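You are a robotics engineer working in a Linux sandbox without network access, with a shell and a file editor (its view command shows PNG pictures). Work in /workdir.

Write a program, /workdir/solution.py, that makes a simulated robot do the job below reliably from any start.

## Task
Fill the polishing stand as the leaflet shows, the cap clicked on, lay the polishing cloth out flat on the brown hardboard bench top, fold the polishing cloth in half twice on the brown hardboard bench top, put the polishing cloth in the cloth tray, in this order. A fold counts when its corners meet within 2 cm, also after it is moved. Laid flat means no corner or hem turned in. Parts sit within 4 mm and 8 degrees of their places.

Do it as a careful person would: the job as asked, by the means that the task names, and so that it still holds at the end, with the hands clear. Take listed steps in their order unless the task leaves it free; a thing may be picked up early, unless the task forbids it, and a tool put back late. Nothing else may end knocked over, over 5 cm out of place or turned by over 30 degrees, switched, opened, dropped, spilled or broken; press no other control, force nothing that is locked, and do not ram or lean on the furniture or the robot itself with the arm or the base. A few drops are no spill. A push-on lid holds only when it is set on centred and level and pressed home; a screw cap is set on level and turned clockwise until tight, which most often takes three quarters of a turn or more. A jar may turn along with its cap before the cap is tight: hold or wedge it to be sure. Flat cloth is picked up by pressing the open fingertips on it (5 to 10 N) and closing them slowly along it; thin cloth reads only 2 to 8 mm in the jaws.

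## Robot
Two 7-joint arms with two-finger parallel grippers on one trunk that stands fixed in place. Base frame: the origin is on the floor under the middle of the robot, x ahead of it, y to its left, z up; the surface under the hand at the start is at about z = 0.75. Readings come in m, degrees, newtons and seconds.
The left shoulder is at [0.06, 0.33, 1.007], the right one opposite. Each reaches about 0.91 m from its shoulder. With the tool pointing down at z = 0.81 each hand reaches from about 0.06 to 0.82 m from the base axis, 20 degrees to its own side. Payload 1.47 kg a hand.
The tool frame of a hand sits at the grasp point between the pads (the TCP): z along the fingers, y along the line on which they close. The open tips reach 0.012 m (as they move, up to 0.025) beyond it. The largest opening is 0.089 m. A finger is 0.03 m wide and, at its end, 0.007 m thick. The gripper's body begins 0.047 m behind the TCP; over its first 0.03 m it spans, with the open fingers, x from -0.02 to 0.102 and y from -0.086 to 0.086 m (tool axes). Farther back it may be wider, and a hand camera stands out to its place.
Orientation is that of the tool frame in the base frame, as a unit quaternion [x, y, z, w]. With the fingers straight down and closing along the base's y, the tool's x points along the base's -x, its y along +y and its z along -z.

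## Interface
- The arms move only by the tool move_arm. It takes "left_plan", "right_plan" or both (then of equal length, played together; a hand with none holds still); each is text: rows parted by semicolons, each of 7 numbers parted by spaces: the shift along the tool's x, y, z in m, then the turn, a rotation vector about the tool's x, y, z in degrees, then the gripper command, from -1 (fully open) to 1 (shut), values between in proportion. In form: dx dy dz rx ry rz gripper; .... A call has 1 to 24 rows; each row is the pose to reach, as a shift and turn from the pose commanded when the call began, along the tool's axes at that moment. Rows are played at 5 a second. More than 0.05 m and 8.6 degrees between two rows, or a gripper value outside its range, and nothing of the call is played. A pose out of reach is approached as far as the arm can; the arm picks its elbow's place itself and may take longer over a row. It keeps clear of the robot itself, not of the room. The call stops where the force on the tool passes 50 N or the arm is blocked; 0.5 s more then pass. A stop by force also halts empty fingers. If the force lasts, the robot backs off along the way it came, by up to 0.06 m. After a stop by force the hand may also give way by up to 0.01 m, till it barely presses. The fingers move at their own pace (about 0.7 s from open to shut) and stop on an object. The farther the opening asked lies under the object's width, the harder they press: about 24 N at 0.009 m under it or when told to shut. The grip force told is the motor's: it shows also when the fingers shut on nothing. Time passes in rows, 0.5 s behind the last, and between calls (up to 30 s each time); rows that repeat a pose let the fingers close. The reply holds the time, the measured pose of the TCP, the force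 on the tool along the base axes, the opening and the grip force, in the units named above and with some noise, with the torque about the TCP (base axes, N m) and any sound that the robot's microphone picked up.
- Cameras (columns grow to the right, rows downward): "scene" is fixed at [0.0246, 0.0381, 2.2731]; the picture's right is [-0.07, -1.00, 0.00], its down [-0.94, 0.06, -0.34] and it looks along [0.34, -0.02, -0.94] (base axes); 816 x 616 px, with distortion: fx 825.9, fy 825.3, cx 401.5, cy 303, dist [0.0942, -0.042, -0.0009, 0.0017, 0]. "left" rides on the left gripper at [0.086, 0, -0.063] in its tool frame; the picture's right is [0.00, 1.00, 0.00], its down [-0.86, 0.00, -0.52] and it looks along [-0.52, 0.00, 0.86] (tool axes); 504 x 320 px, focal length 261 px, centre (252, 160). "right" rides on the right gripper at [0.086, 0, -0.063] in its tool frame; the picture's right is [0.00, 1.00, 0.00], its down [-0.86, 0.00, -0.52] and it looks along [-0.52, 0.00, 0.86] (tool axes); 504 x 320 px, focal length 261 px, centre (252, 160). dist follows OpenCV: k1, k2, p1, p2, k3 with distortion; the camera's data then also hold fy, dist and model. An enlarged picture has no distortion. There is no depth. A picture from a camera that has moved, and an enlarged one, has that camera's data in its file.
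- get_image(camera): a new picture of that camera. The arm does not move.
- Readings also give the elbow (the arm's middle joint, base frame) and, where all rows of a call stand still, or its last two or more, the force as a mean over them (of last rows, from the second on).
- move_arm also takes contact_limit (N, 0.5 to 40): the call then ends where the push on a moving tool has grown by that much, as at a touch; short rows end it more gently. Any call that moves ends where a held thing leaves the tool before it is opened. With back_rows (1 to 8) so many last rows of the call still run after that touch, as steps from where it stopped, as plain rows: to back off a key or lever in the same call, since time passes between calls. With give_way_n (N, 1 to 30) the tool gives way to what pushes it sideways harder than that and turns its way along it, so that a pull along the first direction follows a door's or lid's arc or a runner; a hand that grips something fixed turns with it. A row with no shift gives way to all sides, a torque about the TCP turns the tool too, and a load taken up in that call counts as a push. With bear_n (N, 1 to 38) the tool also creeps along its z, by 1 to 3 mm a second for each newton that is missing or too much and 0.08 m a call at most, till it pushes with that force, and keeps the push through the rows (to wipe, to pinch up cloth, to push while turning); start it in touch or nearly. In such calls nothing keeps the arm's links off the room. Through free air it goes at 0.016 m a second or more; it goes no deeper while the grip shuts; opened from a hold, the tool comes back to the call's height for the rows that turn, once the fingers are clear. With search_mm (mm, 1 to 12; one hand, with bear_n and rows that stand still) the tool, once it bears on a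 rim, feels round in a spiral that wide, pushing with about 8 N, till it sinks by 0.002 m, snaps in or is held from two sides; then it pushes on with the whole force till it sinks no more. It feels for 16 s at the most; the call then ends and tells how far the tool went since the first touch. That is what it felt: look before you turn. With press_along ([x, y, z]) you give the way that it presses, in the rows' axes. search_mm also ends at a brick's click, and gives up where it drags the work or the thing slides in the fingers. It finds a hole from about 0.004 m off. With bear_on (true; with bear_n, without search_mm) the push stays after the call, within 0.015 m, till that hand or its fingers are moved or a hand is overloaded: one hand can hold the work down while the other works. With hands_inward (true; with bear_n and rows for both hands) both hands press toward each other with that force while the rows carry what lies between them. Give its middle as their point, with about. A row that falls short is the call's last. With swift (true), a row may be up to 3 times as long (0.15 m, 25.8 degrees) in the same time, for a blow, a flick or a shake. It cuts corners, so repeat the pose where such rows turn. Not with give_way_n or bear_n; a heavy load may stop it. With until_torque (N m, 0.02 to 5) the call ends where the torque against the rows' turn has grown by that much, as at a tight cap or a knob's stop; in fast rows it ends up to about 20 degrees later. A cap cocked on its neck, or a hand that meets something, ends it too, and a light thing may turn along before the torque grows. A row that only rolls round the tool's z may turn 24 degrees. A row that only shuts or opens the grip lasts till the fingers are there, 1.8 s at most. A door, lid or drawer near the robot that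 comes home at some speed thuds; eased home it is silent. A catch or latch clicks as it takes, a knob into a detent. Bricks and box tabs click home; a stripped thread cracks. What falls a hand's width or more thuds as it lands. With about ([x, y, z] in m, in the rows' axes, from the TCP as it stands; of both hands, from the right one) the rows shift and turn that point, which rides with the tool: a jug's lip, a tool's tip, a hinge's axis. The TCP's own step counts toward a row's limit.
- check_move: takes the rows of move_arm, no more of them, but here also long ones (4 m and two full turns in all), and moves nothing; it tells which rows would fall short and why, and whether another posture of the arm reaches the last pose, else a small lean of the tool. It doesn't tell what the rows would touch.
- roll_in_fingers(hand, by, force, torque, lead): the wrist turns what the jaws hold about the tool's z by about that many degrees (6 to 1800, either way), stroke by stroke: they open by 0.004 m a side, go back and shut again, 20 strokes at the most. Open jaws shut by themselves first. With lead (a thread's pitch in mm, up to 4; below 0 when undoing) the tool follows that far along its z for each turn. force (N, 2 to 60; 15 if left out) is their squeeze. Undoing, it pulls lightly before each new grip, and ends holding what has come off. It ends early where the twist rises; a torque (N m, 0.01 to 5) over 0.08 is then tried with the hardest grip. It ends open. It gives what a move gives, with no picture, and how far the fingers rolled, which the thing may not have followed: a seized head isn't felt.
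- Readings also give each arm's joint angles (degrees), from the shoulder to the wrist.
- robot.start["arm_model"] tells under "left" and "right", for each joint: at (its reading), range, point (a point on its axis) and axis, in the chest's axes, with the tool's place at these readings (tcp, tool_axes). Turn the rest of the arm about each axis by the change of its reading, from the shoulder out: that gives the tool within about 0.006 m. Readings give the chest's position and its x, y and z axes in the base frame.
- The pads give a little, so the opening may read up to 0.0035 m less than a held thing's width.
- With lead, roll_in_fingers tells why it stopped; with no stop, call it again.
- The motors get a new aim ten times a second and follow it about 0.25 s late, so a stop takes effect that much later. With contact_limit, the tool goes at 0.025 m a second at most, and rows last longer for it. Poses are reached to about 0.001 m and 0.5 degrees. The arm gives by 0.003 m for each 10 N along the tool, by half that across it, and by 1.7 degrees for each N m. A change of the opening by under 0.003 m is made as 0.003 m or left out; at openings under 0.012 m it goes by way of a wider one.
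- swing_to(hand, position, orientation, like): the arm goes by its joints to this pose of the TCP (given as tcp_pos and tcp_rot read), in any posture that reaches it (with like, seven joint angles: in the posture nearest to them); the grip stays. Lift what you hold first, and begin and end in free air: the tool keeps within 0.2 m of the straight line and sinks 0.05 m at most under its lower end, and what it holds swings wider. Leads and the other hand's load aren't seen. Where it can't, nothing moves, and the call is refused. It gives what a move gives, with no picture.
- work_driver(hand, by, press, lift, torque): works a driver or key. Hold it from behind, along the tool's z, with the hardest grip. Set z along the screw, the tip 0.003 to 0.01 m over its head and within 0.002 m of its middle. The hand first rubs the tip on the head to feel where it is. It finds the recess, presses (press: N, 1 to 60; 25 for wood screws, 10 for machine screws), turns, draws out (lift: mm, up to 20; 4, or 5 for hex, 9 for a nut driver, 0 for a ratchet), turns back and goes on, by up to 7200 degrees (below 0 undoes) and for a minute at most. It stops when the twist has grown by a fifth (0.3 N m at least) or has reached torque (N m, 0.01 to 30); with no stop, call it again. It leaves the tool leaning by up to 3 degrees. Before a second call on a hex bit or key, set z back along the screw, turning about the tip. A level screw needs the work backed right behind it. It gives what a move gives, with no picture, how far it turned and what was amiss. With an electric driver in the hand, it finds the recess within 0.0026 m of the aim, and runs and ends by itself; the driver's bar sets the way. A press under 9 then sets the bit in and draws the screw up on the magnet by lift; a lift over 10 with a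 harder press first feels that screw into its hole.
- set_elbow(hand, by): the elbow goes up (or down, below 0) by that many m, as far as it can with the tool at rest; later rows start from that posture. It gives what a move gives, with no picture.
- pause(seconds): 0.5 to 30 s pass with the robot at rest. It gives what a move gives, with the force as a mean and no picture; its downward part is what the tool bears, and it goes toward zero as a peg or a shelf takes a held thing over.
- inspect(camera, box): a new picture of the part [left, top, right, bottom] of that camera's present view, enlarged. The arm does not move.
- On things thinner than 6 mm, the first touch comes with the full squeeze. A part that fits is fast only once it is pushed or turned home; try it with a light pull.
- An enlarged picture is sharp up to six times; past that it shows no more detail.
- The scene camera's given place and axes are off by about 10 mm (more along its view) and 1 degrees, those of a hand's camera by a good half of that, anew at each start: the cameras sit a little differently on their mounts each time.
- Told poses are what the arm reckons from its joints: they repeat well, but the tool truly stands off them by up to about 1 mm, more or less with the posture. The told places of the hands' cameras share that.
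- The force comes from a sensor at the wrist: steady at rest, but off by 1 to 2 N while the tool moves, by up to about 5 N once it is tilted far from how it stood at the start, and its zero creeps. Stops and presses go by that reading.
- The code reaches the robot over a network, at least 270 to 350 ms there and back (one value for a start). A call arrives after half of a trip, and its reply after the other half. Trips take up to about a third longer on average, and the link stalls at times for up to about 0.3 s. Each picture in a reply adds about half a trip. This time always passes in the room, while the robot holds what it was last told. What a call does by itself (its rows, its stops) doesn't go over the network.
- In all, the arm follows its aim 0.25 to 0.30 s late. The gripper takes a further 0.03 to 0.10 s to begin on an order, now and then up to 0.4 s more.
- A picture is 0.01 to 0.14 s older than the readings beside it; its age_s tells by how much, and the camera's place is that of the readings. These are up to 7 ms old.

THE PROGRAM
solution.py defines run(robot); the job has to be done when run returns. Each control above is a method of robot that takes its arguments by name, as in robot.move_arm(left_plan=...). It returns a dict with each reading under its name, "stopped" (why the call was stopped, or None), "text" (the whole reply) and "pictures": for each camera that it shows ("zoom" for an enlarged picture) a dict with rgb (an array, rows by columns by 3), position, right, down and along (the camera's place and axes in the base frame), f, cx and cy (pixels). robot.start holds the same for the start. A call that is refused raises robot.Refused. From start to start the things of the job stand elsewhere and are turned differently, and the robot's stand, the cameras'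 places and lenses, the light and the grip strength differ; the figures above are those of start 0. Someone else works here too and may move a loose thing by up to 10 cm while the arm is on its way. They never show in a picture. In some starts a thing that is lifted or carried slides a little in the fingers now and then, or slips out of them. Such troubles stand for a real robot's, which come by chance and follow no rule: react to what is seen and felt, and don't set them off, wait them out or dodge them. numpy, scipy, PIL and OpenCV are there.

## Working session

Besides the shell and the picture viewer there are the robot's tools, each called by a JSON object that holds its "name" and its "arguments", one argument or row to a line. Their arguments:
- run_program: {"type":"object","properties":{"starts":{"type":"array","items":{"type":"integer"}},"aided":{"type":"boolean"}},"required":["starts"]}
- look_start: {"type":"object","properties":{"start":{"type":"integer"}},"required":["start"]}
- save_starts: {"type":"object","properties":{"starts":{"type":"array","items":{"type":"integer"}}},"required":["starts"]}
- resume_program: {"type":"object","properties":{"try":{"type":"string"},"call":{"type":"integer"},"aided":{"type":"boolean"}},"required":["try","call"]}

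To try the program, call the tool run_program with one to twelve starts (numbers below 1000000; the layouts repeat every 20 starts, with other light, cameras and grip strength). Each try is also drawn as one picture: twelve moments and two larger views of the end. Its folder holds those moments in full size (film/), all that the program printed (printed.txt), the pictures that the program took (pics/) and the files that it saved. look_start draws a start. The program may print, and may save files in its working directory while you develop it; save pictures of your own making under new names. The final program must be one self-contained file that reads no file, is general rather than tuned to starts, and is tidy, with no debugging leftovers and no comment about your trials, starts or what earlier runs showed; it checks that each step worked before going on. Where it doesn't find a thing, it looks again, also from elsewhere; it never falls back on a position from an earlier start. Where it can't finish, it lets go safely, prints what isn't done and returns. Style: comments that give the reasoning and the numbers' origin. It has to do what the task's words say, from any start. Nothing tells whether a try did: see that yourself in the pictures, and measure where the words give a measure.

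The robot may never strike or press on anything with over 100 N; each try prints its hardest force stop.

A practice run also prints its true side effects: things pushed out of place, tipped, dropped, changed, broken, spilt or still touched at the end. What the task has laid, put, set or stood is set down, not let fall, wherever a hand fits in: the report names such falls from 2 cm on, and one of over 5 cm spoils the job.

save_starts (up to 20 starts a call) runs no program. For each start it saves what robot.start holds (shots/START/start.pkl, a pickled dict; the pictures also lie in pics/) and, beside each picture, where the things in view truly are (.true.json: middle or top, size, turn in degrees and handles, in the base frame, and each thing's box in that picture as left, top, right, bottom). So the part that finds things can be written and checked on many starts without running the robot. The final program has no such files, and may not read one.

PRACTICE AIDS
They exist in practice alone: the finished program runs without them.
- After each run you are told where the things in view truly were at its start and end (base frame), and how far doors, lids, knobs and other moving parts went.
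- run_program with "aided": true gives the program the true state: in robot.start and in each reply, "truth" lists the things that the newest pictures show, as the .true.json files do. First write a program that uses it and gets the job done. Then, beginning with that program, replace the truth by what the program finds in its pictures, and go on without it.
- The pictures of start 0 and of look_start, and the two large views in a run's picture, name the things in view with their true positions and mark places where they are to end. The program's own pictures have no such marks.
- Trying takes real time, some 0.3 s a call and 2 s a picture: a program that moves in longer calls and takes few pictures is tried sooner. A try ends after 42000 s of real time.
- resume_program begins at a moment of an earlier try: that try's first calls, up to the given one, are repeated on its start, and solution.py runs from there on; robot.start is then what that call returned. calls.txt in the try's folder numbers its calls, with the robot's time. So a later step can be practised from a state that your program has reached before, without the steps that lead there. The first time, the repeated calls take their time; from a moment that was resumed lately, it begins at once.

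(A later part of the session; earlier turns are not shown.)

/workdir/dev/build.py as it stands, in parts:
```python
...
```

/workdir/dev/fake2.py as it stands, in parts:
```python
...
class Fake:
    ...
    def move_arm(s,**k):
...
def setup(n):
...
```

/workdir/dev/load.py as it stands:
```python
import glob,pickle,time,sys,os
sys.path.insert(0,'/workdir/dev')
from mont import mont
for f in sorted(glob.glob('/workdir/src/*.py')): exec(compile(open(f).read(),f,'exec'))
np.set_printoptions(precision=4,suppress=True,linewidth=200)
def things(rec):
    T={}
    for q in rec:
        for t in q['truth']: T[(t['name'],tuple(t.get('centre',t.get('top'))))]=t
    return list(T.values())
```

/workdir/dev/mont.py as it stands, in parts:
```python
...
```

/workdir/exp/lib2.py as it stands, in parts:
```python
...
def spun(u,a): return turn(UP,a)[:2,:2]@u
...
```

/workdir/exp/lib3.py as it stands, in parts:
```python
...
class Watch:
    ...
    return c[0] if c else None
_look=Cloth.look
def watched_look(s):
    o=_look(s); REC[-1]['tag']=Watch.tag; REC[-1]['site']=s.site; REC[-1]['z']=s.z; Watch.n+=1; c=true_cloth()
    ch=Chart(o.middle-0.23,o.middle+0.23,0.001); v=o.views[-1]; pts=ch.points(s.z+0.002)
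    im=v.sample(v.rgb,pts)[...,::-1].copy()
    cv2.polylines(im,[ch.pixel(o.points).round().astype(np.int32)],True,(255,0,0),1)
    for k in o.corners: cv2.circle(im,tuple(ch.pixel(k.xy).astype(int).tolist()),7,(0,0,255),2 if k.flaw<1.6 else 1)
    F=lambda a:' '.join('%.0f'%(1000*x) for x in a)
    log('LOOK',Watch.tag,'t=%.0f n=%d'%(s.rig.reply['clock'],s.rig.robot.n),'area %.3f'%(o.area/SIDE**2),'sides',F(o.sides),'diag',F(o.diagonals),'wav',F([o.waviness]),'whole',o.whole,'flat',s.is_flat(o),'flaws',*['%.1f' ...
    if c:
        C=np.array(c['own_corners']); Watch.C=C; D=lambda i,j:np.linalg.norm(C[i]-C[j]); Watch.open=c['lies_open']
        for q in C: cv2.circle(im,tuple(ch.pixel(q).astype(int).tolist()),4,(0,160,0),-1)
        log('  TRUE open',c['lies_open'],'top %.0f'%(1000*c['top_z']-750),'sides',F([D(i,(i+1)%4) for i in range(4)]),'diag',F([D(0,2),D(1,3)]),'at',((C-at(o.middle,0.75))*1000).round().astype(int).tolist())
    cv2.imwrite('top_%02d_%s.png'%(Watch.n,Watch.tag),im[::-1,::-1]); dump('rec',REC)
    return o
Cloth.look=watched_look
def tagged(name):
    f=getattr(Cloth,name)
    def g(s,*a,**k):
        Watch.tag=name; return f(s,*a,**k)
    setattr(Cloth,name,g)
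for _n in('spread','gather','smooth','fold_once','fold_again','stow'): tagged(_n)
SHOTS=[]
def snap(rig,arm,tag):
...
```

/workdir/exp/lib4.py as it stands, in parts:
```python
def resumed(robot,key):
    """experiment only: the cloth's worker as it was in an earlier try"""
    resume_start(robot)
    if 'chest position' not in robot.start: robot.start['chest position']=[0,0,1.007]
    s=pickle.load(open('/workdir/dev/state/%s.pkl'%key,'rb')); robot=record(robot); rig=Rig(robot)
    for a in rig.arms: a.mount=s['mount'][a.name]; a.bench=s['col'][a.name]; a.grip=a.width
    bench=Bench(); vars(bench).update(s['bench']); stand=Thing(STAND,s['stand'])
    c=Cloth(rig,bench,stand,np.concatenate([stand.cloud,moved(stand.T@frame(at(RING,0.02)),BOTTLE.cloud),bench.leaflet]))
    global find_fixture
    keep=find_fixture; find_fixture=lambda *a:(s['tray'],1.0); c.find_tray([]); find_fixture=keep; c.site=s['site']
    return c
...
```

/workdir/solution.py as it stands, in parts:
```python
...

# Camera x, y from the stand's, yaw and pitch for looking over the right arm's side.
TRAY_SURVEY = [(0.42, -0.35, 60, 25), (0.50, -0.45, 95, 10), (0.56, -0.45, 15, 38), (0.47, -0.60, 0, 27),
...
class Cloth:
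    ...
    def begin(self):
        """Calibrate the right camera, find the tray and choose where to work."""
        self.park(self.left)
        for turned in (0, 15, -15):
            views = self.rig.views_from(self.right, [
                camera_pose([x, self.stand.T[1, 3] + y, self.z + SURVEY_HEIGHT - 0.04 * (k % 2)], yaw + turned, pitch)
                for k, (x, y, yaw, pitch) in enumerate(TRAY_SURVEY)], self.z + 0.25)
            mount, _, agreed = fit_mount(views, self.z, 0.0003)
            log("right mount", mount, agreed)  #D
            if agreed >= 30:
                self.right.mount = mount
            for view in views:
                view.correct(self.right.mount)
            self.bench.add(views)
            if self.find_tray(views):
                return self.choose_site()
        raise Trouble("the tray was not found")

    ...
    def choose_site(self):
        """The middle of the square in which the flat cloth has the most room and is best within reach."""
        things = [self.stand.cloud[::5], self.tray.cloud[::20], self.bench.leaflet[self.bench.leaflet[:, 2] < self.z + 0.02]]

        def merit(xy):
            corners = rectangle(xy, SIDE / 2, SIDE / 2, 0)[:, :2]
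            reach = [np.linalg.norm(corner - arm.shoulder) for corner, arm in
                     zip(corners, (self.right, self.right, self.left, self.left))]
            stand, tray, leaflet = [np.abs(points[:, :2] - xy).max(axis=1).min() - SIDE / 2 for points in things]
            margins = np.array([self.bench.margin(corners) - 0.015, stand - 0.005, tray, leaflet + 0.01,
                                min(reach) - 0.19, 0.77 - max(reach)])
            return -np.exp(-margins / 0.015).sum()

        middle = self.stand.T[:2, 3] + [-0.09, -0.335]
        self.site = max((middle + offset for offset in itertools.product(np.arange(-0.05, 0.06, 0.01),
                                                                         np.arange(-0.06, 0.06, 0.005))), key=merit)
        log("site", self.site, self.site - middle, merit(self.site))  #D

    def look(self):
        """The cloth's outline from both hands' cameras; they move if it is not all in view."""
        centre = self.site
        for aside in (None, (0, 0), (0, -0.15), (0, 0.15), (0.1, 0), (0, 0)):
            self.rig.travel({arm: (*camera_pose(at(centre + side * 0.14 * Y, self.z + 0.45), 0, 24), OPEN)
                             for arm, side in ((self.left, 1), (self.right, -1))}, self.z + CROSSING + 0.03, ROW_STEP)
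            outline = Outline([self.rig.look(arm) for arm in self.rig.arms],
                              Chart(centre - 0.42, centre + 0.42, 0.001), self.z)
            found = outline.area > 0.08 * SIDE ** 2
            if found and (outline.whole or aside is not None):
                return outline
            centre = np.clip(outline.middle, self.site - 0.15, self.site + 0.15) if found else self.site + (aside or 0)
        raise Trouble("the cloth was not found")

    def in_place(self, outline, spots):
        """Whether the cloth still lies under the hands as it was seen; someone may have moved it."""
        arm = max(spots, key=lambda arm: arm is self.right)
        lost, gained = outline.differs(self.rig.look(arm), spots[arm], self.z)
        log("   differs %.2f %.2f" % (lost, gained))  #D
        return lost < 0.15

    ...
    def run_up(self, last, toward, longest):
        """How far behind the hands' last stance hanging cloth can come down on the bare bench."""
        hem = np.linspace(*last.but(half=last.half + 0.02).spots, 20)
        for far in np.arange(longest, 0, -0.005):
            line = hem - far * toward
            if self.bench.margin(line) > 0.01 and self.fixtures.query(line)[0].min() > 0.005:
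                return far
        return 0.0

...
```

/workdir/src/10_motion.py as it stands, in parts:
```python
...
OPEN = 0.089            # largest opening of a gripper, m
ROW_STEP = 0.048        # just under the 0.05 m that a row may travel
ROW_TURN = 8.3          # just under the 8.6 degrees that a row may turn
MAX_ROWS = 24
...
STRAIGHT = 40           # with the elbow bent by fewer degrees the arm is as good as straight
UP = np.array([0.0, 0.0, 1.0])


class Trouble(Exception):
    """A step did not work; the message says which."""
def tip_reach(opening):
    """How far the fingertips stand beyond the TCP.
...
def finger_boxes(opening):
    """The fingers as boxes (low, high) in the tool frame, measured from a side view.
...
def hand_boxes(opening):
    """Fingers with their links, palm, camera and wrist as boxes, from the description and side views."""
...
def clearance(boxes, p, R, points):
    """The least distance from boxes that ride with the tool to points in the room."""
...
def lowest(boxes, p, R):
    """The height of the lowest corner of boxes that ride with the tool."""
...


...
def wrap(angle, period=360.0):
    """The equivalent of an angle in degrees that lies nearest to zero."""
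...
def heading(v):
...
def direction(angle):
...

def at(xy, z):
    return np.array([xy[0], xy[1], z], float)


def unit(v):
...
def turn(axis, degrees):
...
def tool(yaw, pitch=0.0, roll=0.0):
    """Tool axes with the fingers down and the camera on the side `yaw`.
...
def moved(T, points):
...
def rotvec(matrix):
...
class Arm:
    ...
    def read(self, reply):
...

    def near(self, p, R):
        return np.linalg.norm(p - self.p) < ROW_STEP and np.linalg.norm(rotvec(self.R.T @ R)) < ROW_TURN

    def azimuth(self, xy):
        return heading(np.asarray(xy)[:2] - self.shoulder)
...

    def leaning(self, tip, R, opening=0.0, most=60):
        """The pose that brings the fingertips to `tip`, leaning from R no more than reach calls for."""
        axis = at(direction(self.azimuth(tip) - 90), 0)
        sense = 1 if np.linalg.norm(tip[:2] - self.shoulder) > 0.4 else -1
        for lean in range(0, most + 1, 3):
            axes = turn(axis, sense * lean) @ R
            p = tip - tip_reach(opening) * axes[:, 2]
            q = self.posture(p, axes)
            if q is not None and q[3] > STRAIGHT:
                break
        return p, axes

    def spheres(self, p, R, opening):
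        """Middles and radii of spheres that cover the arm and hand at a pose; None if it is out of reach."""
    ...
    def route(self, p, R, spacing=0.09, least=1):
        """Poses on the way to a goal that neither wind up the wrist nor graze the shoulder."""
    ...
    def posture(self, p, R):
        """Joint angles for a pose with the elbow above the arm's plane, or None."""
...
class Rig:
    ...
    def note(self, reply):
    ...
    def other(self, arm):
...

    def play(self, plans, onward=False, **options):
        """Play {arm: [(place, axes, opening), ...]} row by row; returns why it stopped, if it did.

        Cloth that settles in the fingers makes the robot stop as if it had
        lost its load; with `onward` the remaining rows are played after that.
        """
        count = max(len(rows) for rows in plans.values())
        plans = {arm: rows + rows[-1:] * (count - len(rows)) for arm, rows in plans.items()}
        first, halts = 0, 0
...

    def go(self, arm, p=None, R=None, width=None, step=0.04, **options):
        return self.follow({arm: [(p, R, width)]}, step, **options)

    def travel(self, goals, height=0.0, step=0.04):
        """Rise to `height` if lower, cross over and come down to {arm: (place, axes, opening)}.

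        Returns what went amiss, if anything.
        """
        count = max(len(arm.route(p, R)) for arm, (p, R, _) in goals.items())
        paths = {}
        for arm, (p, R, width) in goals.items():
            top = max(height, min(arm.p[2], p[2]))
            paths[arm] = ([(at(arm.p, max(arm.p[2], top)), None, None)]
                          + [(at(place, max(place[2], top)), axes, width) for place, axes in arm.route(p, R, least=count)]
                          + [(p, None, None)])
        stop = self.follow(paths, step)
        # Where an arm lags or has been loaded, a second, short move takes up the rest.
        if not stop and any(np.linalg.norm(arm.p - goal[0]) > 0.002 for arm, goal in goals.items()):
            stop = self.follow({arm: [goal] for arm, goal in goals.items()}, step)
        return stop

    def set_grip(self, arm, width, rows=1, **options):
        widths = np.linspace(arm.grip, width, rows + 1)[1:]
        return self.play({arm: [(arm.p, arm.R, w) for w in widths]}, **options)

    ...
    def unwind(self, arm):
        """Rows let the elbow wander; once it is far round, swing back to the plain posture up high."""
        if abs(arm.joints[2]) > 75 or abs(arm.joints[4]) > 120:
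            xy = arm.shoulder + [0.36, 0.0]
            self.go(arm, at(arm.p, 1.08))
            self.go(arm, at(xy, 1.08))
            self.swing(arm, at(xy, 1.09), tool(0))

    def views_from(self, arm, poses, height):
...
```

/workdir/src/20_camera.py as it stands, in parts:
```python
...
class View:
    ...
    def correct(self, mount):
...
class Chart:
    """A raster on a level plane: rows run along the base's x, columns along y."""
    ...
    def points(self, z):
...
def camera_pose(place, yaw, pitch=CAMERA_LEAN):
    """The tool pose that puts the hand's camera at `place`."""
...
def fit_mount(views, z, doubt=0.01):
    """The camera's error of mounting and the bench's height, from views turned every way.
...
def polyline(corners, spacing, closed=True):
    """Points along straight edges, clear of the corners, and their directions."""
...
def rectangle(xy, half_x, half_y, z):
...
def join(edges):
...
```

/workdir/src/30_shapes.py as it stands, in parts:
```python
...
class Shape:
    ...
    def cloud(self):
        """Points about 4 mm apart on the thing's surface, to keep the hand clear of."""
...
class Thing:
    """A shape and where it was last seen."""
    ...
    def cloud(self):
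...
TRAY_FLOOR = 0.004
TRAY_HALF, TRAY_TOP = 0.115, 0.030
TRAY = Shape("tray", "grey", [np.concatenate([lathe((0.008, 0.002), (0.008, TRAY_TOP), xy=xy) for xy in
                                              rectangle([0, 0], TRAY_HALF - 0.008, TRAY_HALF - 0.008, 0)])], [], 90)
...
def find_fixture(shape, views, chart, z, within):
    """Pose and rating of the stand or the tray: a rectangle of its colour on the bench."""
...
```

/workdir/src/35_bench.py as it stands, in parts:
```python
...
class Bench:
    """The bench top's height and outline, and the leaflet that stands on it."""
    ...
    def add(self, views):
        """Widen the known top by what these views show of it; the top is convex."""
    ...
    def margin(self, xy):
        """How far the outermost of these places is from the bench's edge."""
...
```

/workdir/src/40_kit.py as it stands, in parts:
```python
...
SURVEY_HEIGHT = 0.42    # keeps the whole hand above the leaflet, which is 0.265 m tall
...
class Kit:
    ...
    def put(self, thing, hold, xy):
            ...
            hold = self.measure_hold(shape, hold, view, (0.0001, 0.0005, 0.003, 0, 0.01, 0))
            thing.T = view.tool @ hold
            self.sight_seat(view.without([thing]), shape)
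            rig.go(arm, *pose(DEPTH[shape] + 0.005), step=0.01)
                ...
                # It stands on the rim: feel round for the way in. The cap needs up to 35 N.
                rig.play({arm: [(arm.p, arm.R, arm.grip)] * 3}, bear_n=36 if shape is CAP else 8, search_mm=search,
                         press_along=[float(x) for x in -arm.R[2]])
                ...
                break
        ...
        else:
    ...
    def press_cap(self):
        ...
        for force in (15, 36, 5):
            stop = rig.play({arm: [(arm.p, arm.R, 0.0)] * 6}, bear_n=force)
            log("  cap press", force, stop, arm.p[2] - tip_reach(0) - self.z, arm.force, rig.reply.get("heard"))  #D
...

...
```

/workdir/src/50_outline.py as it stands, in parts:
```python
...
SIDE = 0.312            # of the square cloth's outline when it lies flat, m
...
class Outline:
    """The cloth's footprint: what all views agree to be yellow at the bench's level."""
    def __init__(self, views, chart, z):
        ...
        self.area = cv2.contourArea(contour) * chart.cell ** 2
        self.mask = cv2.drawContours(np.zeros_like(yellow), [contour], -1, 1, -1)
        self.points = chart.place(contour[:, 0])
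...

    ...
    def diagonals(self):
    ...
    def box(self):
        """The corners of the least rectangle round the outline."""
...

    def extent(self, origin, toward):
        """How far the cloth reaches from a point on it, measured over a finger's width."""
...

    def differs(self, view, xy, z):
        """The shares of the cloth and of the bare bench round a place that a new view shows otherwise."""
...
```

```bash
cd /workdir; cp -r src /tmp/src_011; python3 - <<'P'
import re
f='src/10_motion.py'; s=open(f).read()
a=s.index('    def play(self, plans'); b=s.index('    def go(self, arm')
s=s[:a]+'''    def play(self, plans, **options):
        """Play {arm: [(place, axes, opening), ...]} row by row.

        Returns why it stopped, if it did, and the number of rows behind it.
        """
        count = len(next(iter(plans.values())))
        for first in range(0, count, MAX_ROWS):
            texts, done = {}, min(first + MAX_ROWS, count)
            for arm, rows in plans.items():
                texts[arm.name + "_plan"] = "; ".join(
                    " ".join("%.5f" % x for x in (*arm.R.T @ (p - arm.p), *rotvec(arm.R.T @ R), 1 - 2 * opening / OPEN))
                    for p, R, opening in rows[first:done])
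            try:
                stop = self.note(self.robot.move_arm(**texts, **options))["stopped"]
            except self.robot.Refused:
                return SHORT, first
            # A hand that bears on something finds its own height.
            astray = max(np.linalg.norm((rows[done - 1][0] - arm.p)[:2 if "bear_n" in options else 3])
                         for arm, rows in plans.items())
            if not stop and astray > 0.012:
                log("   SHORT %.3f" % astray, [l for l in self.reply["text"].split("\\n") if "row" in l])  #D
                stop = SHORT
            row = re.search(r"row (\\d+)", self.reply["text"]) if stop else None
            done = min(first + int(row.group(1)), done) if row else done
            for arm, rows in plans.items():
                arm.grip = rows[done - 1][2]
            if stop:
                return stop, done
        return None, count

    def rows(self, paths, step):
        """Cut {arm: [(place, axes, opening), ...]} into rows, the arms in step; None keeps what went before."""
        last = {arm: (arm.p, arm.R, arm.grip) for arm in paths}
        plans = {arm: [] for arm in paths}
        for k in range(max(len(path) for path in paths.values())):
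            goal, rows = {}, 1
            for arm, path in paths.items():
                point = path[k] if k < len(path) else (None, None, None)
                goal[arm] = [old if new is None else new for old, new in zip(last[arm], point)]
                rows = max(rows, math.ceil(np.linalg.norm(goal[arm][0] - last[arm][0]) / min(step, ROW_STEP) - 1e-6),
                           math.ceil(np.linalg.norm(rotvec(last[arm][1].T @ goal[arm][1])) / (ROW_TURN - 1)))
            for arm in paths:
                (p0, R0, w0), (p1, R1, w1) = last[arm], goal[arm]
                swing = Rotation.from_matrix(R0.T @ R1).as_rotvec()
                for s in np.arange(1, rows + 1) / rows:
                    plans[arm].append((p0 + s * (p1 - p0), R0 @ Rotation.from_rotvec(s * swing).as_matrix(),
                                       w0 + s * (w1 - w0)))
                last[arm] = goal[arm]
        return plans

    def follow(self, paths, step=0.04, onward=False, **options):
        """Move along paths; returns why that ended early, if it did.

        `step` is the length of a row, so five times it is the speed. An arm that
        has fallen behind is sent on from where it is. Cloth that settles in the
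        fingers stops the robot as if it had lost its load; `onward` goes on after that too.
        """
        for _ in range(5):
            plans = self.rows(paths, step)
            stop, done = self.play(plans, **options)
            if not (stop == SHORT or onward and "left the tool" in (stop or "")):
                break
            paths = {arm: rows[min(done, len(rows) - 1):] for arm, rows in plans.items()}
        return stop

    def stay(self, arms, rows, **options):
        return self.follow({arm: [(None, None, None)] * rows for arm in arms}, **options)

'''+s[b:]
s=s.replace('''            paths[arm] = ([(at(arm.p, max(arm.p[2], top)), None, None)]
                          + [(at(place, max(place[2], top)), axes, width) for place, axes in arm.route(p, R, least=count)]
                          + [(p, None, None)])
''','''            paths[arm] = [(arm.drawn_in(at(place, max(place[2], top)), axes), axes, width if k else None)
                          for k, (place, axes) in enumerate([(arm.p, arm.R)] + arm.route(p, R, least=count))]
            paths[arm].append((p, None, None))
''')
s=s.replace('''        return self.play({arm: [(arm.p, arm.R, w) for w in widths]}, **options)''','''        return self.follow({arm: [(None, None, w) for w in widths]}, **options)''')
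s=s.replace('''    def near(self, p, R):
        return np.linalg.norm(p - self.p) < ROW_STEP and np.linalg.norm(rotvec(self.R.T @ R)) < ROW_TURN

''','')
s=s.replace('''    def leaning(self, tip''','''    def drawn_in(self, p, R):
        """A place on the way, drawn toward the shoulder if need be: high up the arm reaches less far."""
        out = at(p[:2] - self.shoulder, 0)
        while np.linalg.norm(out) > 0.5 and not self.bends(at(self.shoulder, p[2]) + out, R):
            out -= 0.01 * unit(out)
        return at(self.shoulder, p[2]) + out if np.linalg.norm(out) > 0.5 else p

    def bends(self, p, R):
        """Whether a pose is reached with some bend left in the elbow."""
        q = self.posture(p, R)
        return q is not None and q[3] > STRAIGHT

    def leaning(self, tip''')
s=s.replace('''            q = self.posture(p, axes)
            if q is not None and q[3] > STRAIGHT:
                break
''','''            if self.bends(p, axes):
                break
''')
s=s.replace('''UP = np.array([0.0, 0.0, 1.0])
''','''SHORT = "an arm fell short"
X, Y = np.eye(2)
UP = np.array([0.0, 0.0, 1.0])
''')
s=s.replace('''            self.go(arm, at(arm.p, 1.08))
            self.go(arm, at(xy, 1.08))
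''','''            self.travel({arm: (at(xy, 1.08), arm.R, None)}, 1.08)
''')
open(f,'w').write(s)
f='src/40_kit.py'; s=open(f).read()
s=s.replace('rig.play({arm: [(arm.p, arm.R, arm.grip)] * 3}, bear_n','rig.stay([arm], 3, bear_n').replace('rig.play({arm: [(arm.p, arm.R, 0.0)] * 6}, bear_n=force)','rig.stay([arm], 6, bear_n=force)')
open(f,'w').write(s)
P
cat > /tmp/t.py <<'E'
exec(open('/workdir/dev/fake2.py').read().split("if __name__")[0])
log=lambda *a:None
for n in range(20):
    c=setup(n); b,t,_=pickle.load(open('/workdir/dev/layouts.pkl','rb'))[n]; e=b[0]-0.37
    r=[]
    for dx in (0.12,0.15,0.18):
        ys=np.arange(-0.1,0.15,0.005); d=[c.fixtures.query([e+dx,b[1]+y])[0] for y in ys]; k=int(np.argmax(d)); r.append('%.3f@%.3f'%(d[k],ys[k]))
    print(n,np.round(b[:2],2),'tray',np.round(np.array(t['centre'][:2])-b[:2],2),round(t['yaw']%90),'site',(c.site-[e,b[1]]).round(3),r)
E
python3 dev/build.py; python3 /tmp/t.py
```

```text
0 [0.65 0.01] tray [-0.07 -0.38] 54 site [ 0.215 -0.005] ['0.262@-0.010', '0.247@-0.010', '0.235@-0.005']
1 [0.65 0.01] tray [-0.22 -0.3 ] 81 site [0.215 0.02 ] ['0.219@0.040', '0.213@0.030', '0.209@0.020']
2 [0.6  0.06] tray [-0.11 -0.37] 66 site [ 0.215 -0.005] ['0.244@0.010', '0.231@0.010', '0.225@0.005']
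3 [0.6  0.11] tray [-0.06 -0.32] 84 site [0.215 0.005] ['0.235@0.020', '0.222@0.020', '0.214@0.015']
4 [0.7  0.06] tray [-0.08 -0.34] 69 site [0.215 0.005] ['0.237@0.020', '0.225@0.015', '0.216@0.015']
5 [0.65 0.01] tray [-0.16 -0.29] 17 site [0.215 0.03 ] ['0.224@0.035', '0.211@0.030', '0.201@0.030']
6 [0.7  0.21] tray [-0.08 -0.29] 4 site [0.195 0.02 ] ['0.220@0.035', '0.210@0.030', '0.203@0.025']
7 [0.6  0.21] tray [-0.19 -0.39] 20 site [ 0.215 -0.005] ['0.262@-0.010', '0.250@-0.015', '0.240@-0.015']
8 [0.7  0.21] tray [-0.24 -0.28] 88 site [0.195 0.02 ] ['0.212@0.050', '0.204@0.040', '0.198@0.030']
9 [0.65 0.16] tray [-0.18 -0.24] 2 site [0.215 0.045] ['0.196@0.070', '0.187@0.060', '0.178@0.055']
10 [0.7  0.01] tray [-0.06 -0.38] 79 site [ 0.215 -0.02 ] ['0.260@-0.010', '0.250@-0.010', '0.240@-0.010']
11 [0.7  0.01] tray [-0.14 -0.34] 8 site [0.215 0.005] ['0.244@0.010', '0.235@0.005', '0.226@0.000']
12 [0.65 0.11] tray [-0.13 -0.34] 86 site [ 0.215 -0.   ] ['0.237@0.020', '0.227@0.010', '0.224@0.005']
13 [0.6  0.06] tray [-0.14 -0.34] 27 site [0.215 0.015] ['0.245@0.010', '0.231@0.010', '0.220@0.010']Traceback (most recent call last):
  File "/tmp/t.py", line 4, in <module>
    c=setup(n); b,t,_=pickle.load(open('/workdir/dev/layouts.pkl','rb'))[n]; e=b[0]-0.37
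  File "<string>", line 32, in setup
KeyError: 14
```

```bash
cd /workdir; cat > /tmp/t.py <<'E'
exec(open('/workdir/dev/load.py').read())
L=pickle.load(open('/workdir/dev/layouts.pkl','rb'))
import glob,json
for n in (0,1,2,4,6,7,8,9,13,15,18):
    s=pickle.load(open('/workdir/dev/state/011_%d.pkl'%n,'rb')); b=Bench(); vars(b).update(s['bench']); B=L[n][0]
    P=b.chart.points(0)
    f=lambda m,y:P[:,0,0][m[:,int((y-b.chart.low[1])/0.002)]>0].min()
    print(n,B[:2],[round(1000*(f(b.top,B[1]+y)-(B[0]-0.37))) for y in(-0.3,-0.15,0,0.15,0.3)],[round(1000*(f(b.seen,B[1]+y)-(B[0]-0.37))) for y in(-0.3,-0.15,0,0.15,0.3)])
print([t for t in json.load(open(glob.glob('/workdir/shots/4/pics/*scene.true.json')[0])) if 'bench' in str(t)][0] if 1 else 0)
E
python3 /tmp/t.py
```

```text
0 [0.65 0.01] [-10, -10, -10, -10, -10] [-8, -8, -10, -8, -8]
1 [0.65 0.01] [-12, -12, -12, -12, -12] [-8, -10, -12, -12, -10]
2 [0.6  0.06] [-10, -10, -10, -10, -10] [-8, -8, -8, -8, -8]
4 [0.7  0.06] [-12, -12, -12, -12, -10] [-12, -10, -12, -10, -8]
6 [0.7  0.21] [-10, -10, -10, -10, -8] [-8, -8, -8, -8, -8]
7 [0.6  0.21] [-10, -10, -10, -10, -10] [-10, -10, -10, -10, -10]
8 [0.7  0.21] [-10, -10, -10, -10, -10] [250, -8, -8, -10, -10]
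9 [0.65 0.16] [-10, -10, -10, -10, -10] [-10, -10, -10, -8, -10]
13 [0.6  0.06] [-8, -8, -8, -8, -8] [-8, -8, -8, -8, -8]
15 [0.6  0.01] [-8, -10, -10, -10, -10] [-8, -8, -10, -8, -8]
18 [0.75 0.11] [-10, -10, -10, -10, -10] [-10, -10, -10, -10, -10]Traceback (most recent call last):
  File "/tmp/t.py", line 9, in <module>
    print([t for t in json.load(open(glob.glob('/workdir/shots/4/pics/*scene.true.json')[0])) if 'bench' in str(t)][0] if 1 else 0)
          ~~~~~~~~~~~~~~~~~~~~~~~~~~~~~~~~~~~~~~~~~~~~~~~~~~~~~~~~~~~~~~~~~~~~~~~~~~~~~~~~~~~~~~~~~~~~~~~~~~~~~~~~~^^^
IndexError: list index out of range
```

```bash
cd /workdir; cat > src/60_hands.py <<'E'
# ----------------------------------------------------------------------------
# Two hands on the cloth
# ----------------------------------------------------------------------------

PRESS = 7.0             # N on the open fingertips for a pinch: the middle of what the task advises
SLIDE = 3.0             # N on shut fingertips to slide the cloth: it clings to them far more than to the bench
ONE_LAYER = 0.0012      # a pinch of one layer reads 2 to 3 mm, an empty one 0
CROSSING = 0.14         # fingertips over the bench on the way: above the capped bottle
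POISED = 0.075          # and before they go down: above a heap of cloth


class Stance:
    """Both hands' places as figures that can be blended without the hands crossing.

    middle: between the fingertips; height: theirs over the bench; angle: the turn of the
    line from right to left, 0 when they are side by side; half: half their distance;
    yaws and pitches: of the left and the right tool, the yaws not wrapped.
    """

    def __init__(self, middle, height, angle, half, yaws, pitches=(0.0, 0.0)):
        self.middle, self.height, self.angle, self.half = np.array(middle, float), height, angle, half
        self.yaws, self.pitches = np.array(yaws, float), np.array(pitches, float)

    @classmethod
    def on(cls, left, right, yaws=(0.0, 0.0)):
        return cls((left + right) / 2, 0.0, wrap(heading(left - right) - 90), np.linalg.norm(left - right) / 2, yaws)

    def but(self, **changes):
        return Stance(**{**vars(self), **changes})

    def turned(self, by, middle):
        return self.but(middle=middle, angle=self.angle + by, yaws=self.yaws + by)

    def toward(self, other, share):
        return Stance(**{name: value + share * (vars(other)[name] - value) for name, value in vars(self).items()})

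    @property
    def spots(self):
        return [self.middle + side * self.half * direction(self.angle + 90) for side in (1, -1)]


def blended(stances, count=4):
    return [a.toward(b, (k + 1) / count) for a, b in zip(stances, stances[1:]) for k in range(count)]


class Hands:
    """The moves that all work on the cloth is made of."""

    def __init__(self, rig, bench, obstacles):
        self.rig, self.bench, self.z = rig, bench, bench.z
        self.arms = rig.arms
        self.obstacles = obstacles

    def poses(self, stance, opening=0.0):
        return {arm: arm.leaning(at(xy, self.z + stance.height), tool(yaw, pitch), opening)
                for arm, xy, yaw, pitch in zip(self.arms, stance.spots, stance.yaws, stance.pitches)}

    def room(self, p, R, opening):
        return clearance(hand_boxes(opening), p, R, self.obstacles)

    def pitch_for(self, arm, xy, yaw, opening, start=0.0):
        """The least pitch with which a hand can press both fingertips on a spot, or None.

        Only pitch keeps the two tips level, so no other lean will do for a pinch.
        """
        across = direction(yaw + 90) * (opening / 2 + 0.007)
        if abs(yaw - arm.azimuth(xy)) > 150 or self.bench.margin([xy + across, xy - across]) < 0.008:
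            return None
        for pitch in start + np.array([0, 6, -6, 12, -12, 18, -18]):
            R = tool(yaw, pitch)
            p = at(xy, self.z) - tip_reach(opening) * R[:, 2]
            if min(self.room(p, R, opening), self.room(p + 0.03 * UP, R, opening)) > 0.006 and arm.bends(p, R):
                return pitch
        return None

    def allows(self, stances, opening=0.0):
        """Whether the hands can take these stances, clear of each other and of all that stands about."""
        if any(abs(yaw - arm.azimuth(xy)) > 152 for stance in stances
               for arm, xy, yaw in zip(self.arms, stance.spots, stance.yaws)):
            return False
        for stance in stances:
            poses = self.poses(stance, opening)
            left, right = [arm.spheres(p, R, opening) for arm, (p, R) in poses.items()]
            if left is None or right is None or any(self.room(p, R, opening) < 0.004 for p, R in poses.values()):
                return False
            if (spatial.distance.cdist(left[:, :3], right[:, :3]) - left[:, 3:] - right[:, 3]).min() < 0.012:
                return False
        return True

    def approach(self, grip):
        """The way from side by side to just over a grip; the hands turn before they close in."""
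        wide = grip.but(height=CROSSING, half=max(grip.half, 0.13))
        return blended([Stance(grip.middle, 0.25, 0.0, 0.15, (0, 0)), wide], 3) + [
            grip.but(height=CROSSING - 0.02), grip.but(height=POISED)]

    def can_take(self, grip, opening=0.0):
        return self.allows([grip] + self.approach(grip)[::-1], opening)

    def glide(self, stances, step=0.03, opening=None):
        ways = [self.poses(stance, opening or 0.0) for stance in stances]
        return self.rig.follow({arm: [(*poses[arm], opening) for poses in ways] for arm in self.arms}, step, onward=True)

    def shift(self, moves, step=0.015, **options):
        """Move {arm: [(shift, opening), ...]} from where the hands are, without turning."""
        return self.rig.follow({arm: [(arm.p + shift, None, opening) for shift, opening in way]
                                for arm, way in moves.items()}, step, onward=True, **options)

    def land(self, spots, force):
        """Bring the fingertips down on {arm: xy} and let them bear; False if they meet something hard first."""
        moves = {}
        for arm, xy in spots.items():
            sink = lowest(finger_boxes(arm.width), arm.p, arm.R) - self.z - 0.012
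            moves[arm] = [(at(xy - arm.tip[:2], -sink), None)]
        stop = self.shift(moves, 0.01)
        if stop or any(np.linalg.norm(arm.force) > 12 for arm in spots):
            log("   no landing", stop, *[arm.force for arm in spots])  #D
            return False
        self.rig.stay(spots, 6, onward=True, bear_n=force)
        return True

    def slide(self, stances, step=0.014):
        """Move bearing fingertips through stances; where a hand leans, its lowest edge keeps its height."""
        fingers, ways = finger_boxes(0.0), [self.poses(stance) for stance in stances]
        paths = {}
        for arm in self.arms:
            level = lowest(fingers, arm.p, arm.R)
            paths[arm] = [(at(p, level - lowest(fingers, at(p, 0), R)), R, None) for p, R in (way[arm] for way in ways)]
        return self.rig.follow(paths, step, onward=True, bear_n=SLIDE)

    def pinch(self, spots, force=PRESS):
        """Press the open fingertips on {arm: xy} and close them slowly; returns the hands that hold cloth."""
        if not self.land(spots, force):
            return []
        log("   landed", *["%s h %.1f F %.0f" % (a.name[0], 1000 * (a.tip[2] - self.z), a.force[2]) for a in spots])  #D
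        self.rig.follow({arm: [(None, None, opening) for opening in np.linspace(arm.grip, 0, 7)[1:]] for arm in spots},
                        onward=True, bear_n=force)
        log("   pinch", *["%s w %.1f" % (a.name[0], a.width * 1000) for a in spots])  #D
        return [arm for arm in spots if arm.width > ONE_LAYER]

    def hold(self, least=ONE_LAYER):
        return all(arm.width > least for arm in self.arms)

    def unpinch(self, opening):
        """Undo a pinch: open again while pressing, which draws the pleat out."""
        if self.land({arm: arm.tip[:2] for arm in self.arms}, SLIDE):
            self.rig.follow({arm: [(None, None, w) for w in np.linspace(arm.grip, opening, 7)[1:]] for arm in self.arms},
                            onward=True, bear_n=PRESS)
        self.withdraw(self.arms, opening)

    def withdraw(self, arms, opening=None):
        """Open, if asked to, and draw the fingers out upward."""
        if opening is not None and any(arm.grip < opening - 0.003 for arm in arms):
            self.shift({arm: [(0.003 * UP, (arm.grip + opening) / 2)] + [(0.004 * UP, opening)] * 2 for arm in arms})
        paths = {}
        for arm in arms:
            back = arm.p - 0.03 * arm.R[:, 2]
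            paths[arm] = [(back, None, None), (arm.drawn_in(back + 0.05 * UP, arm.R), None, None)]
        self.rig.follow(paths, 0.02, onward=True)

    def stretch(self, most):
        """Draw the hands apart until the cloth between them is taut; returns half their distance."""
        left, right = self.arms
        apart = unit(at(left.p - right.p, 0))
        for _ in range(4):
            gap, pull = np.linalg.norm(left.tip - right.tip), (right.force - left.force) @ apart / 2
            # The wrists' force readings are good to about a newton.
            if gap > most - 0.002 or pull > 1.25:
                break
            self.shift({left: [(apart * (most - gap) / 2, None)], right: [(apart * (gap - most) / 2, None)]},
                       0.004, contact_limit=1.5)
        gap, pull = np.linalg.norm(left.tip - right.tip), (right.force - left.force) @ apart / 2
        log("   taut at %.0f pull %.1f w %.1f %.1f" % (1000 * gap, pull, 1000 * left.width, 1000 * right.width))  #D
        # Each newton of pull has stretched cloth and arms by about a millimetre.
        return (gap - 0.001 * max(pull, 0)) / 2
E
cat > src/70_cloth.py <<'E'
# ----------------------------------------------------------------------------
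# The cloth's place of work
# ----------------------------------------------------------------------------

# Camera x, y from the stand's, yaw and pitch for looking over the right arm's side.
TRAY_SURVEY = [(0.42, -0.35, 60, 25), (0.50, -0.45, 95, 10), (0.56, -0.45, 15, 38), (0.47, -0.60, 0, 27),
               (0.54, -0.75, -25, 38), (0.50, -0.75, -70, 10)]


class Workplace:
    """The free part of the bench between the stand and the tray, and the cloth on it."""

    def __init__(self, rig, bench, stand, standing):
        self.rig, self.bench, self.z = rig, bench, bench.z
        self.left, self.right = rig.arms
        self.stand, self.standing = stand, standing
        self.hands = Hands(rig, bench, standing)
        self.tray = self.fixtures = self.site = None

    def begin(self):
        """Calibrate the right camera, find the tray and choose where to work."""
        self.park(self.left)
        for turned in (0, 15, -15):
            views = self.rig.views_from(self.right, [
                camera_pose([x, self.stand.T[1, 3] + y, self.z + SURVEY_HEIGHT - 0.04 * (k % 2)], yaw + turned, pitch)
                for k, (x, y, yaw, pitch) in enumerate(TRAY_SURVEY)], self.z + 0.25)
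            mount, _, agreed = fit_mount(views, self.z, 0.0003)
            log("right mount", mount, agreed)  #D
            if agreed >= 30:
                self.right.mount = mount
            for view in views:
                view.correct(self.right.mount)
            self.bench.add(views)
            if self.find_tray(views):
                return self.choose_site()
        raise Trouble("the tray was not found")

    def park(self, arm):
        side = 1 if arm is self.left else -1
        self.rig.travel({arm: (at(arm.shoulder + [0.32, 0.12 * side], self.z + 0.33), tool(0), OPEN)},
                        self.z + 0.33, ROW_STEP)

    def find_tray(self, views):
        beside = self.bench.chart.points(0)[..., 1] < self.stand.T[1, 3] - 0.3
        T, rating = find_fixture(TRAY, views, self.bench.chart, self.z, self.bench.top * beside)
        log("tray", T[:2, 3], heading(T[:, 0]), rating)  #D
        if rating > 0.25:
            self.tray = Thing(TRAY, T)
            walls = [polyline(rectangle([0, 0], half, half, z), 0.004)[0]
                     for half in (TRAY_HALF, TRAY_HALF - 0.004) for z in np.linspace(0.002, TRAY_TOP, 6)]
            walls = moved(T, np.concatenate(walls))
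            self.hands.obstacles = np.concatenate([self.standing, walls])
            self.fixtures = spatial.cKDTree(np.concatenate([self.stand.cloud, walls])[:, :2])
        return rating > 0.25

    def choose_site(self):
        """The middle of the square in which the flat cloth has the most room and is best within reach."""
        things = [self.stand.cloud[::5], self.tray.cloud[::20], self.bench.leaflet[self.bench.leaflet[:, 2] < self.z + 0.02]]

        def merit(xy):
            corners = rectangle(xy, SIDE / 2, SIDE / 2, 0)[:, :2]
            reach = [np.linalg.norm(corner - arm.shoulder) for corner, arm in
                     zip(corners, (self.right, self.right, self.left, self.left))]
            stand, tray, leaflet = [np.abs(points[:, :2] - xy).max(axis=1).min() - SIDE / 2 for points in things]
            margins = np.array([self.bench.margin(corners) - 0.015, stand - 0.005, tray, leaflet + 0.01,
                                min(reach) - 0.19, 0.77 - max(reach)])
            return -np.exp(-margins / 0.015).sum()

        middle = self.stand.T[:2, 3] + [-0.09, -0.335]
        self.site = max((middle + offset for offset in itertools.product(np.arange(-0.05, 0.06, 0.01),
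                                                                         np.arange(-0.06, 0.06, 0.005))), key=merit)
        log("site", self.site, self.site - middle, merit(self.site))  #D

    @property
    def edge(self):
        """The x of the bench's front edge."""
        return next(x for x in np.arange(self.site[0], 0, -0.002) if self.bench.margin([x, self.site[1]]) < 0.002)

    def look(self, centre=None, z=None):
        """The cloth's outline from both hands' cameras; they move if it is not all in view."""
        centre = first = self.site if centre is None else centre
        for aside in (None, (0, 0), (0, -0.15), (0, 0.15), (0.1, 0), (0, 0)):
            self.rig.travel({arm: (*camera_pose(at(centre + side * 0.14 * Y, self.z + 0.45), 0, 24), OPEN)
                             for arm, side in ((self.left, 1), (self.right, -1))}, self.z + CROSSING + 0.03, ROW_STEP)
            outline = Outline([self.rig.look(arm) for arm in self.rig.arms],
                              Chart(centre - 0.42, centre + 0.42, 0.001), z or self.z)
            found = outline.area > 0.08 * SIDE ** 2
            if found and (outline.whole or aside is not None):
                return outline
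            centre = np.clip(outline.middle, first - 0.15, first + 0.15) if found else first + (aside or 0)
        raise Trouble("the cloth was not found")

    def in_place(self, outline, spots):
        """Whether the cloth still lies under the hands as it was seen; someone may have moved it."""
        arm = max(spots, key=lambda arm: arm is self.right)
        lost, gained = outline.differs(self.rig.look(arm), spots[arm], self.z)
        log("   differs %.2f %.2f" % (lost, gained))  #D
        return lost < 0.15

    def poise(self, outline, stance, opening):
        """Go over a stance; returns {arm: xy} to come down on, or nothing if the cloth is not there."""
        spots = dict(zip(self.rig.arms, stance.spots))
        stop = self.hands.glide(self.hands.approach(stance), 0.04, opening)
        log("   poised", stop) if stop else None  #D
        return spots if not stop and self.in_place(outline, spots) else {}

    def run_up(self, last, toward, longest):
        """How far behind the hands' last stance hanging cloth can come down on the bare bench."""
        hem = np.linspace(*last.but(half=last.half + 0.03).spots, 20)
        for far in np.arange(longest, 0, -0.005):
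            line = hem - far * toward
            if self.bench.margin(line) > 0.01 and self.fixtures.query(line)[0].min() > 0.005:
                return far
        return 0.0

    def steer(self, outline, start, way):
        """Slide the cloth under two fingertips so that `start` on it passes the way's (place, turn) pairs.

        The cloth is stiff enough in its plane to follow as a whole. False if the hands cannot do it.
        """
        hands, total = self.hands, way[-1][1]
        grips = []
        for angle, ahead, half, outward in itertools.product(range(-90, 91, 15), (0.035, 0.0, 0.07), (0.09, 0.06), (0, 90)):
            # Pressing on the far half leaves the near hem free to pass over the bench's edge.
            grip = Stance(start + ahead * direction(-total), 0.0, angle, half, (angle + outward, angle - outward))
            if min(outline.depth(xy) for xy in grip.spots) > 0.015 and (outward or half > 0.08):
                grips.append((abs(angle + total / 2) + 500 * abs(ahead - 0.035) + 1000 * (0.09 - half) + outward / 3, grip))
        for _, grip in sorted(grips, key=lambda entry: entry[0])[:40]:
            stances = [grip.turned(by, xy + spun(grip.middle - start, by)) for xy, by in way]
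            if self.bench.margin([s.spots for s in stances]) > 0.022 and hands.allows(stances) and hands.can_take(grip):
                break
        else:
            log("  no way to steer")  #D
            return False
        log("  steer by %.0f angle %.0f half %.2f" % (total, grip.angle, grip.half), grip.yaws, grip.middle - start)  #D
        spots = self.poise(outline, grip, 0.0)
        if spots and hands.land(spots, SLIDE):
            stop = hands.slide(blended([grip] + stances, 2))
            log("   slid", stop, self.left.force, self.right.force)  #D
        hands.withdraw(self.rig.arms)
        return True

    def recentre(self, outline, by=0.0):
        return self.steer(outline, outline.middle, [((outline.middle + self.site) / 2, by / 2), (self.site, by)])
E
cat > src/72_flatten.py <<'E'
# ----------------------------------------------------------------------------
# Laying the cloth out flat
# ----------------------------------------------------------------------------

# A corner is pinched along its diagonal, so far in that the outer finger is wholly on the cloth.
CORNER_OPENING, CORNER_INSET = 0.055, 0.047
# Fingertips behind their last place and over the bench while they lay hanging cloth down. Its
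# low hem touches first and is dragged for some centimetres, which draws the sheet straight.
LAY_OPEN = [(0.345, 0.27), (0.28, 0.235), (0.16, 0.14), (0.04, 0.045), (0.0, 0.022)]
HANG = 0.33             # fingertips over the bench when the cloth hangs free from two corners
NEARLY_OPEN = 0.78      # from this share of its area on, what is amiss lies along the hems


class Spreader:
    """Opens the heap by lifting, then combs out turned corners and pulls out pleats."""

    def __init__(self, place):
        self.place, self.hands, self.rig, self.z = place, place.hands, place.rig, place.z
        self.spoiled = []                  # places where a pinch has failed or has just let go

    def flatten(self):
        """Work on the cloth until it lies flat; returns its outline."""
        lifts, done = 0, []
        for _ in range(40):
            outline = self.place.look()
            # After much tidying, a waviness that is too slight for a turned corner will do.
            if outline.is_flat(0.007 if len(done) < 5 else 0.011):
                return outline
            if outline.share > NEARLY_OPEN and len(done) < 8 and self.tidy(outline, done):
                lifts, self.spoiled = 0, []
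                continue
            lifts, done = lifts + 1, []
            if lifts % 6 and self.spread(outline):
                continue
            if np.linalg.norm(outline.middle - self.place.site) < 0.03 or not self.place.recentre(outline):
                self.gather(outline)
        raise Trouble("the cloth does not lie flat")

    # Lifting

    def doubt(self, corner):
        return corner.flaw + 3.0 * sum(np.linalg.norm(corner.xy - xy) < 0.05 for xy in self.spoiled)

    def pairs(self, outline):
        """Pairs of corners, anticlockwise, the likeliest ends of one hem first."""
        pairs = []
        for a, b in itertools.permutations(outline.corners, 2):
            chord, way = b.xy - a.xy, (b.way - a.way) % outline.length
            if 0.1 < np.linalg.norm(chord) < SIDE + 0.013 and way < 0.42:
                between = [c.flaw for c in outline.corners if 0.03 < (c.way - a.way) % outline.length < way - 0.03]
                cost = (self.doubt(a) + self.doubt(b) + 1.5 * (2 - (a.after - b.before) @ unit(chord))
                        + 2 * max(0.0, 2.5 - min(between, default=9)) + 20 * max(0.0, way - SIDE - 0.02)
                        + 20 * max(0.0, 0.2 - way))
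                pairs.append((cost, a, b))
        return sorted(pairs, key=lambda pair: pair[0])

    def corner_grips(self, arm, corner, end, angle):
        """A hand's ways to pinch a corner: cost, spot, yaw, pitch, and its yaw when the cloth is laid.

        `end` is the corner's inward direction then, and `angle` the turn from there back to now.
        """
        grips = []
        for deeper, turned, side in itertools.product((0.0, 0.02), (0, 25, -25), (90, -90)):
            xy, last = corner.xy + (CORNER_INSET + deeper) * corner.inward, wrap(end + side + turned)
            yaw = last + angle + wrap(heading(corner.inward) + side + turned - last - angle)
            pitch = self.hands.pitch_for(arm, xy, yaw, CORNER_OPENING)
            if pitch is not None:
                grips.append((abs(turned) / 30 + 40 * deeper + abs(pitch) / 30 + abs(yaw - arm.azimuth(xy)) / 600,
                              xy, yaw, pitch, last))
        return sorted(grips, key=lambda grip: grip[0])[:3]

    def spread_plans(self, outline):
        """Ways to take two corners and lay the cloth down by them, with their costs.

        With `sense` 1 the hands end near the robot, with -1 far from it. They turn with the
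        cloth so that the same face stays up: a corner that is rolled over ends up turned in.
        """
        for (cost, a, b), sense in itertools.product(self.pairs(outline)[:8], (1, -1)):
            corners = (a, b)[::sense]
            angle = Stance.on(corners[0].xy, corners[1].xy).angle
            if abs(angle) > 110:
                continue
            for left, right in itertools.product(*[
                    self.corner_grips(arm, corner, 90 - 90 * sense - 45 * sense * hand, angle)
                    for arm, corner, hand in zip(self.rig.arms, corners, (1, -1))]):
                costs, spots, yaws, pitches, ends = zip(left, right)
                # Turning far in the air tangles a heap, and toward the robot there is more room to drag it.
                yield (cost + sum(costs) + (1 - outline.share) * (abs(angle) / 35 + 1.0 - sense),
                       Stance.on(*spots, yaws).but(pitches=pitches), ends, sense)

    def spread(self, outline):
        """Lift the cloth by two corners and lay it down by dragging; False if no two can be taken."""
        hands, place = self.hands, self.place
        for cost, grip, ends, sense in sorted(self.spread_plans(outline), key=lambda plan: plan[0])[:40]:
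            last = Stance(place.site - sense * (SIDE / 2 - 0.033) * X, LAY_OPEN[-1][1], 0.0, 0.123, ends)
            start = place.run_up(last, -sense * X, LAY_OPEN[0][0])
            hang = last.but(middle=last.middle + sense * start * X, height=HANG, half=grip.half)
            lift = [grip.toward(hang, share).but(height=min(HANG, 0.08 + 0.4 * share)) for share in np.arange(1, 7) / 6]
            if hands.can_take(grip, CORNER_OPENING) and hands.allows(lift + [last]):
                break
        else:
            log("  no way to spread")  #D
            return False
        log("  spread cost %.1f sense %d angle %.0f" % (cost, sense, grip.angle), grip.yaws, ends, grip.pitches, *grip.spots)  #D
        if self.take_corners(outline, grip):
            stop = hands.glide(lift)
            half = hands.stretch(0.275) if hands.hold() else last.half
            stop = hands.glide([last.but(middle=last.middle + sense * min(far, start) * X, height=height, half=half)
                                for far, height in LAY_OPEN])
            log("   laid", stop, *[arm.width for arm in self.rig.arms])  #D
            self.spoiled = [arm.tip[:2] for arm in self.rig.arms]
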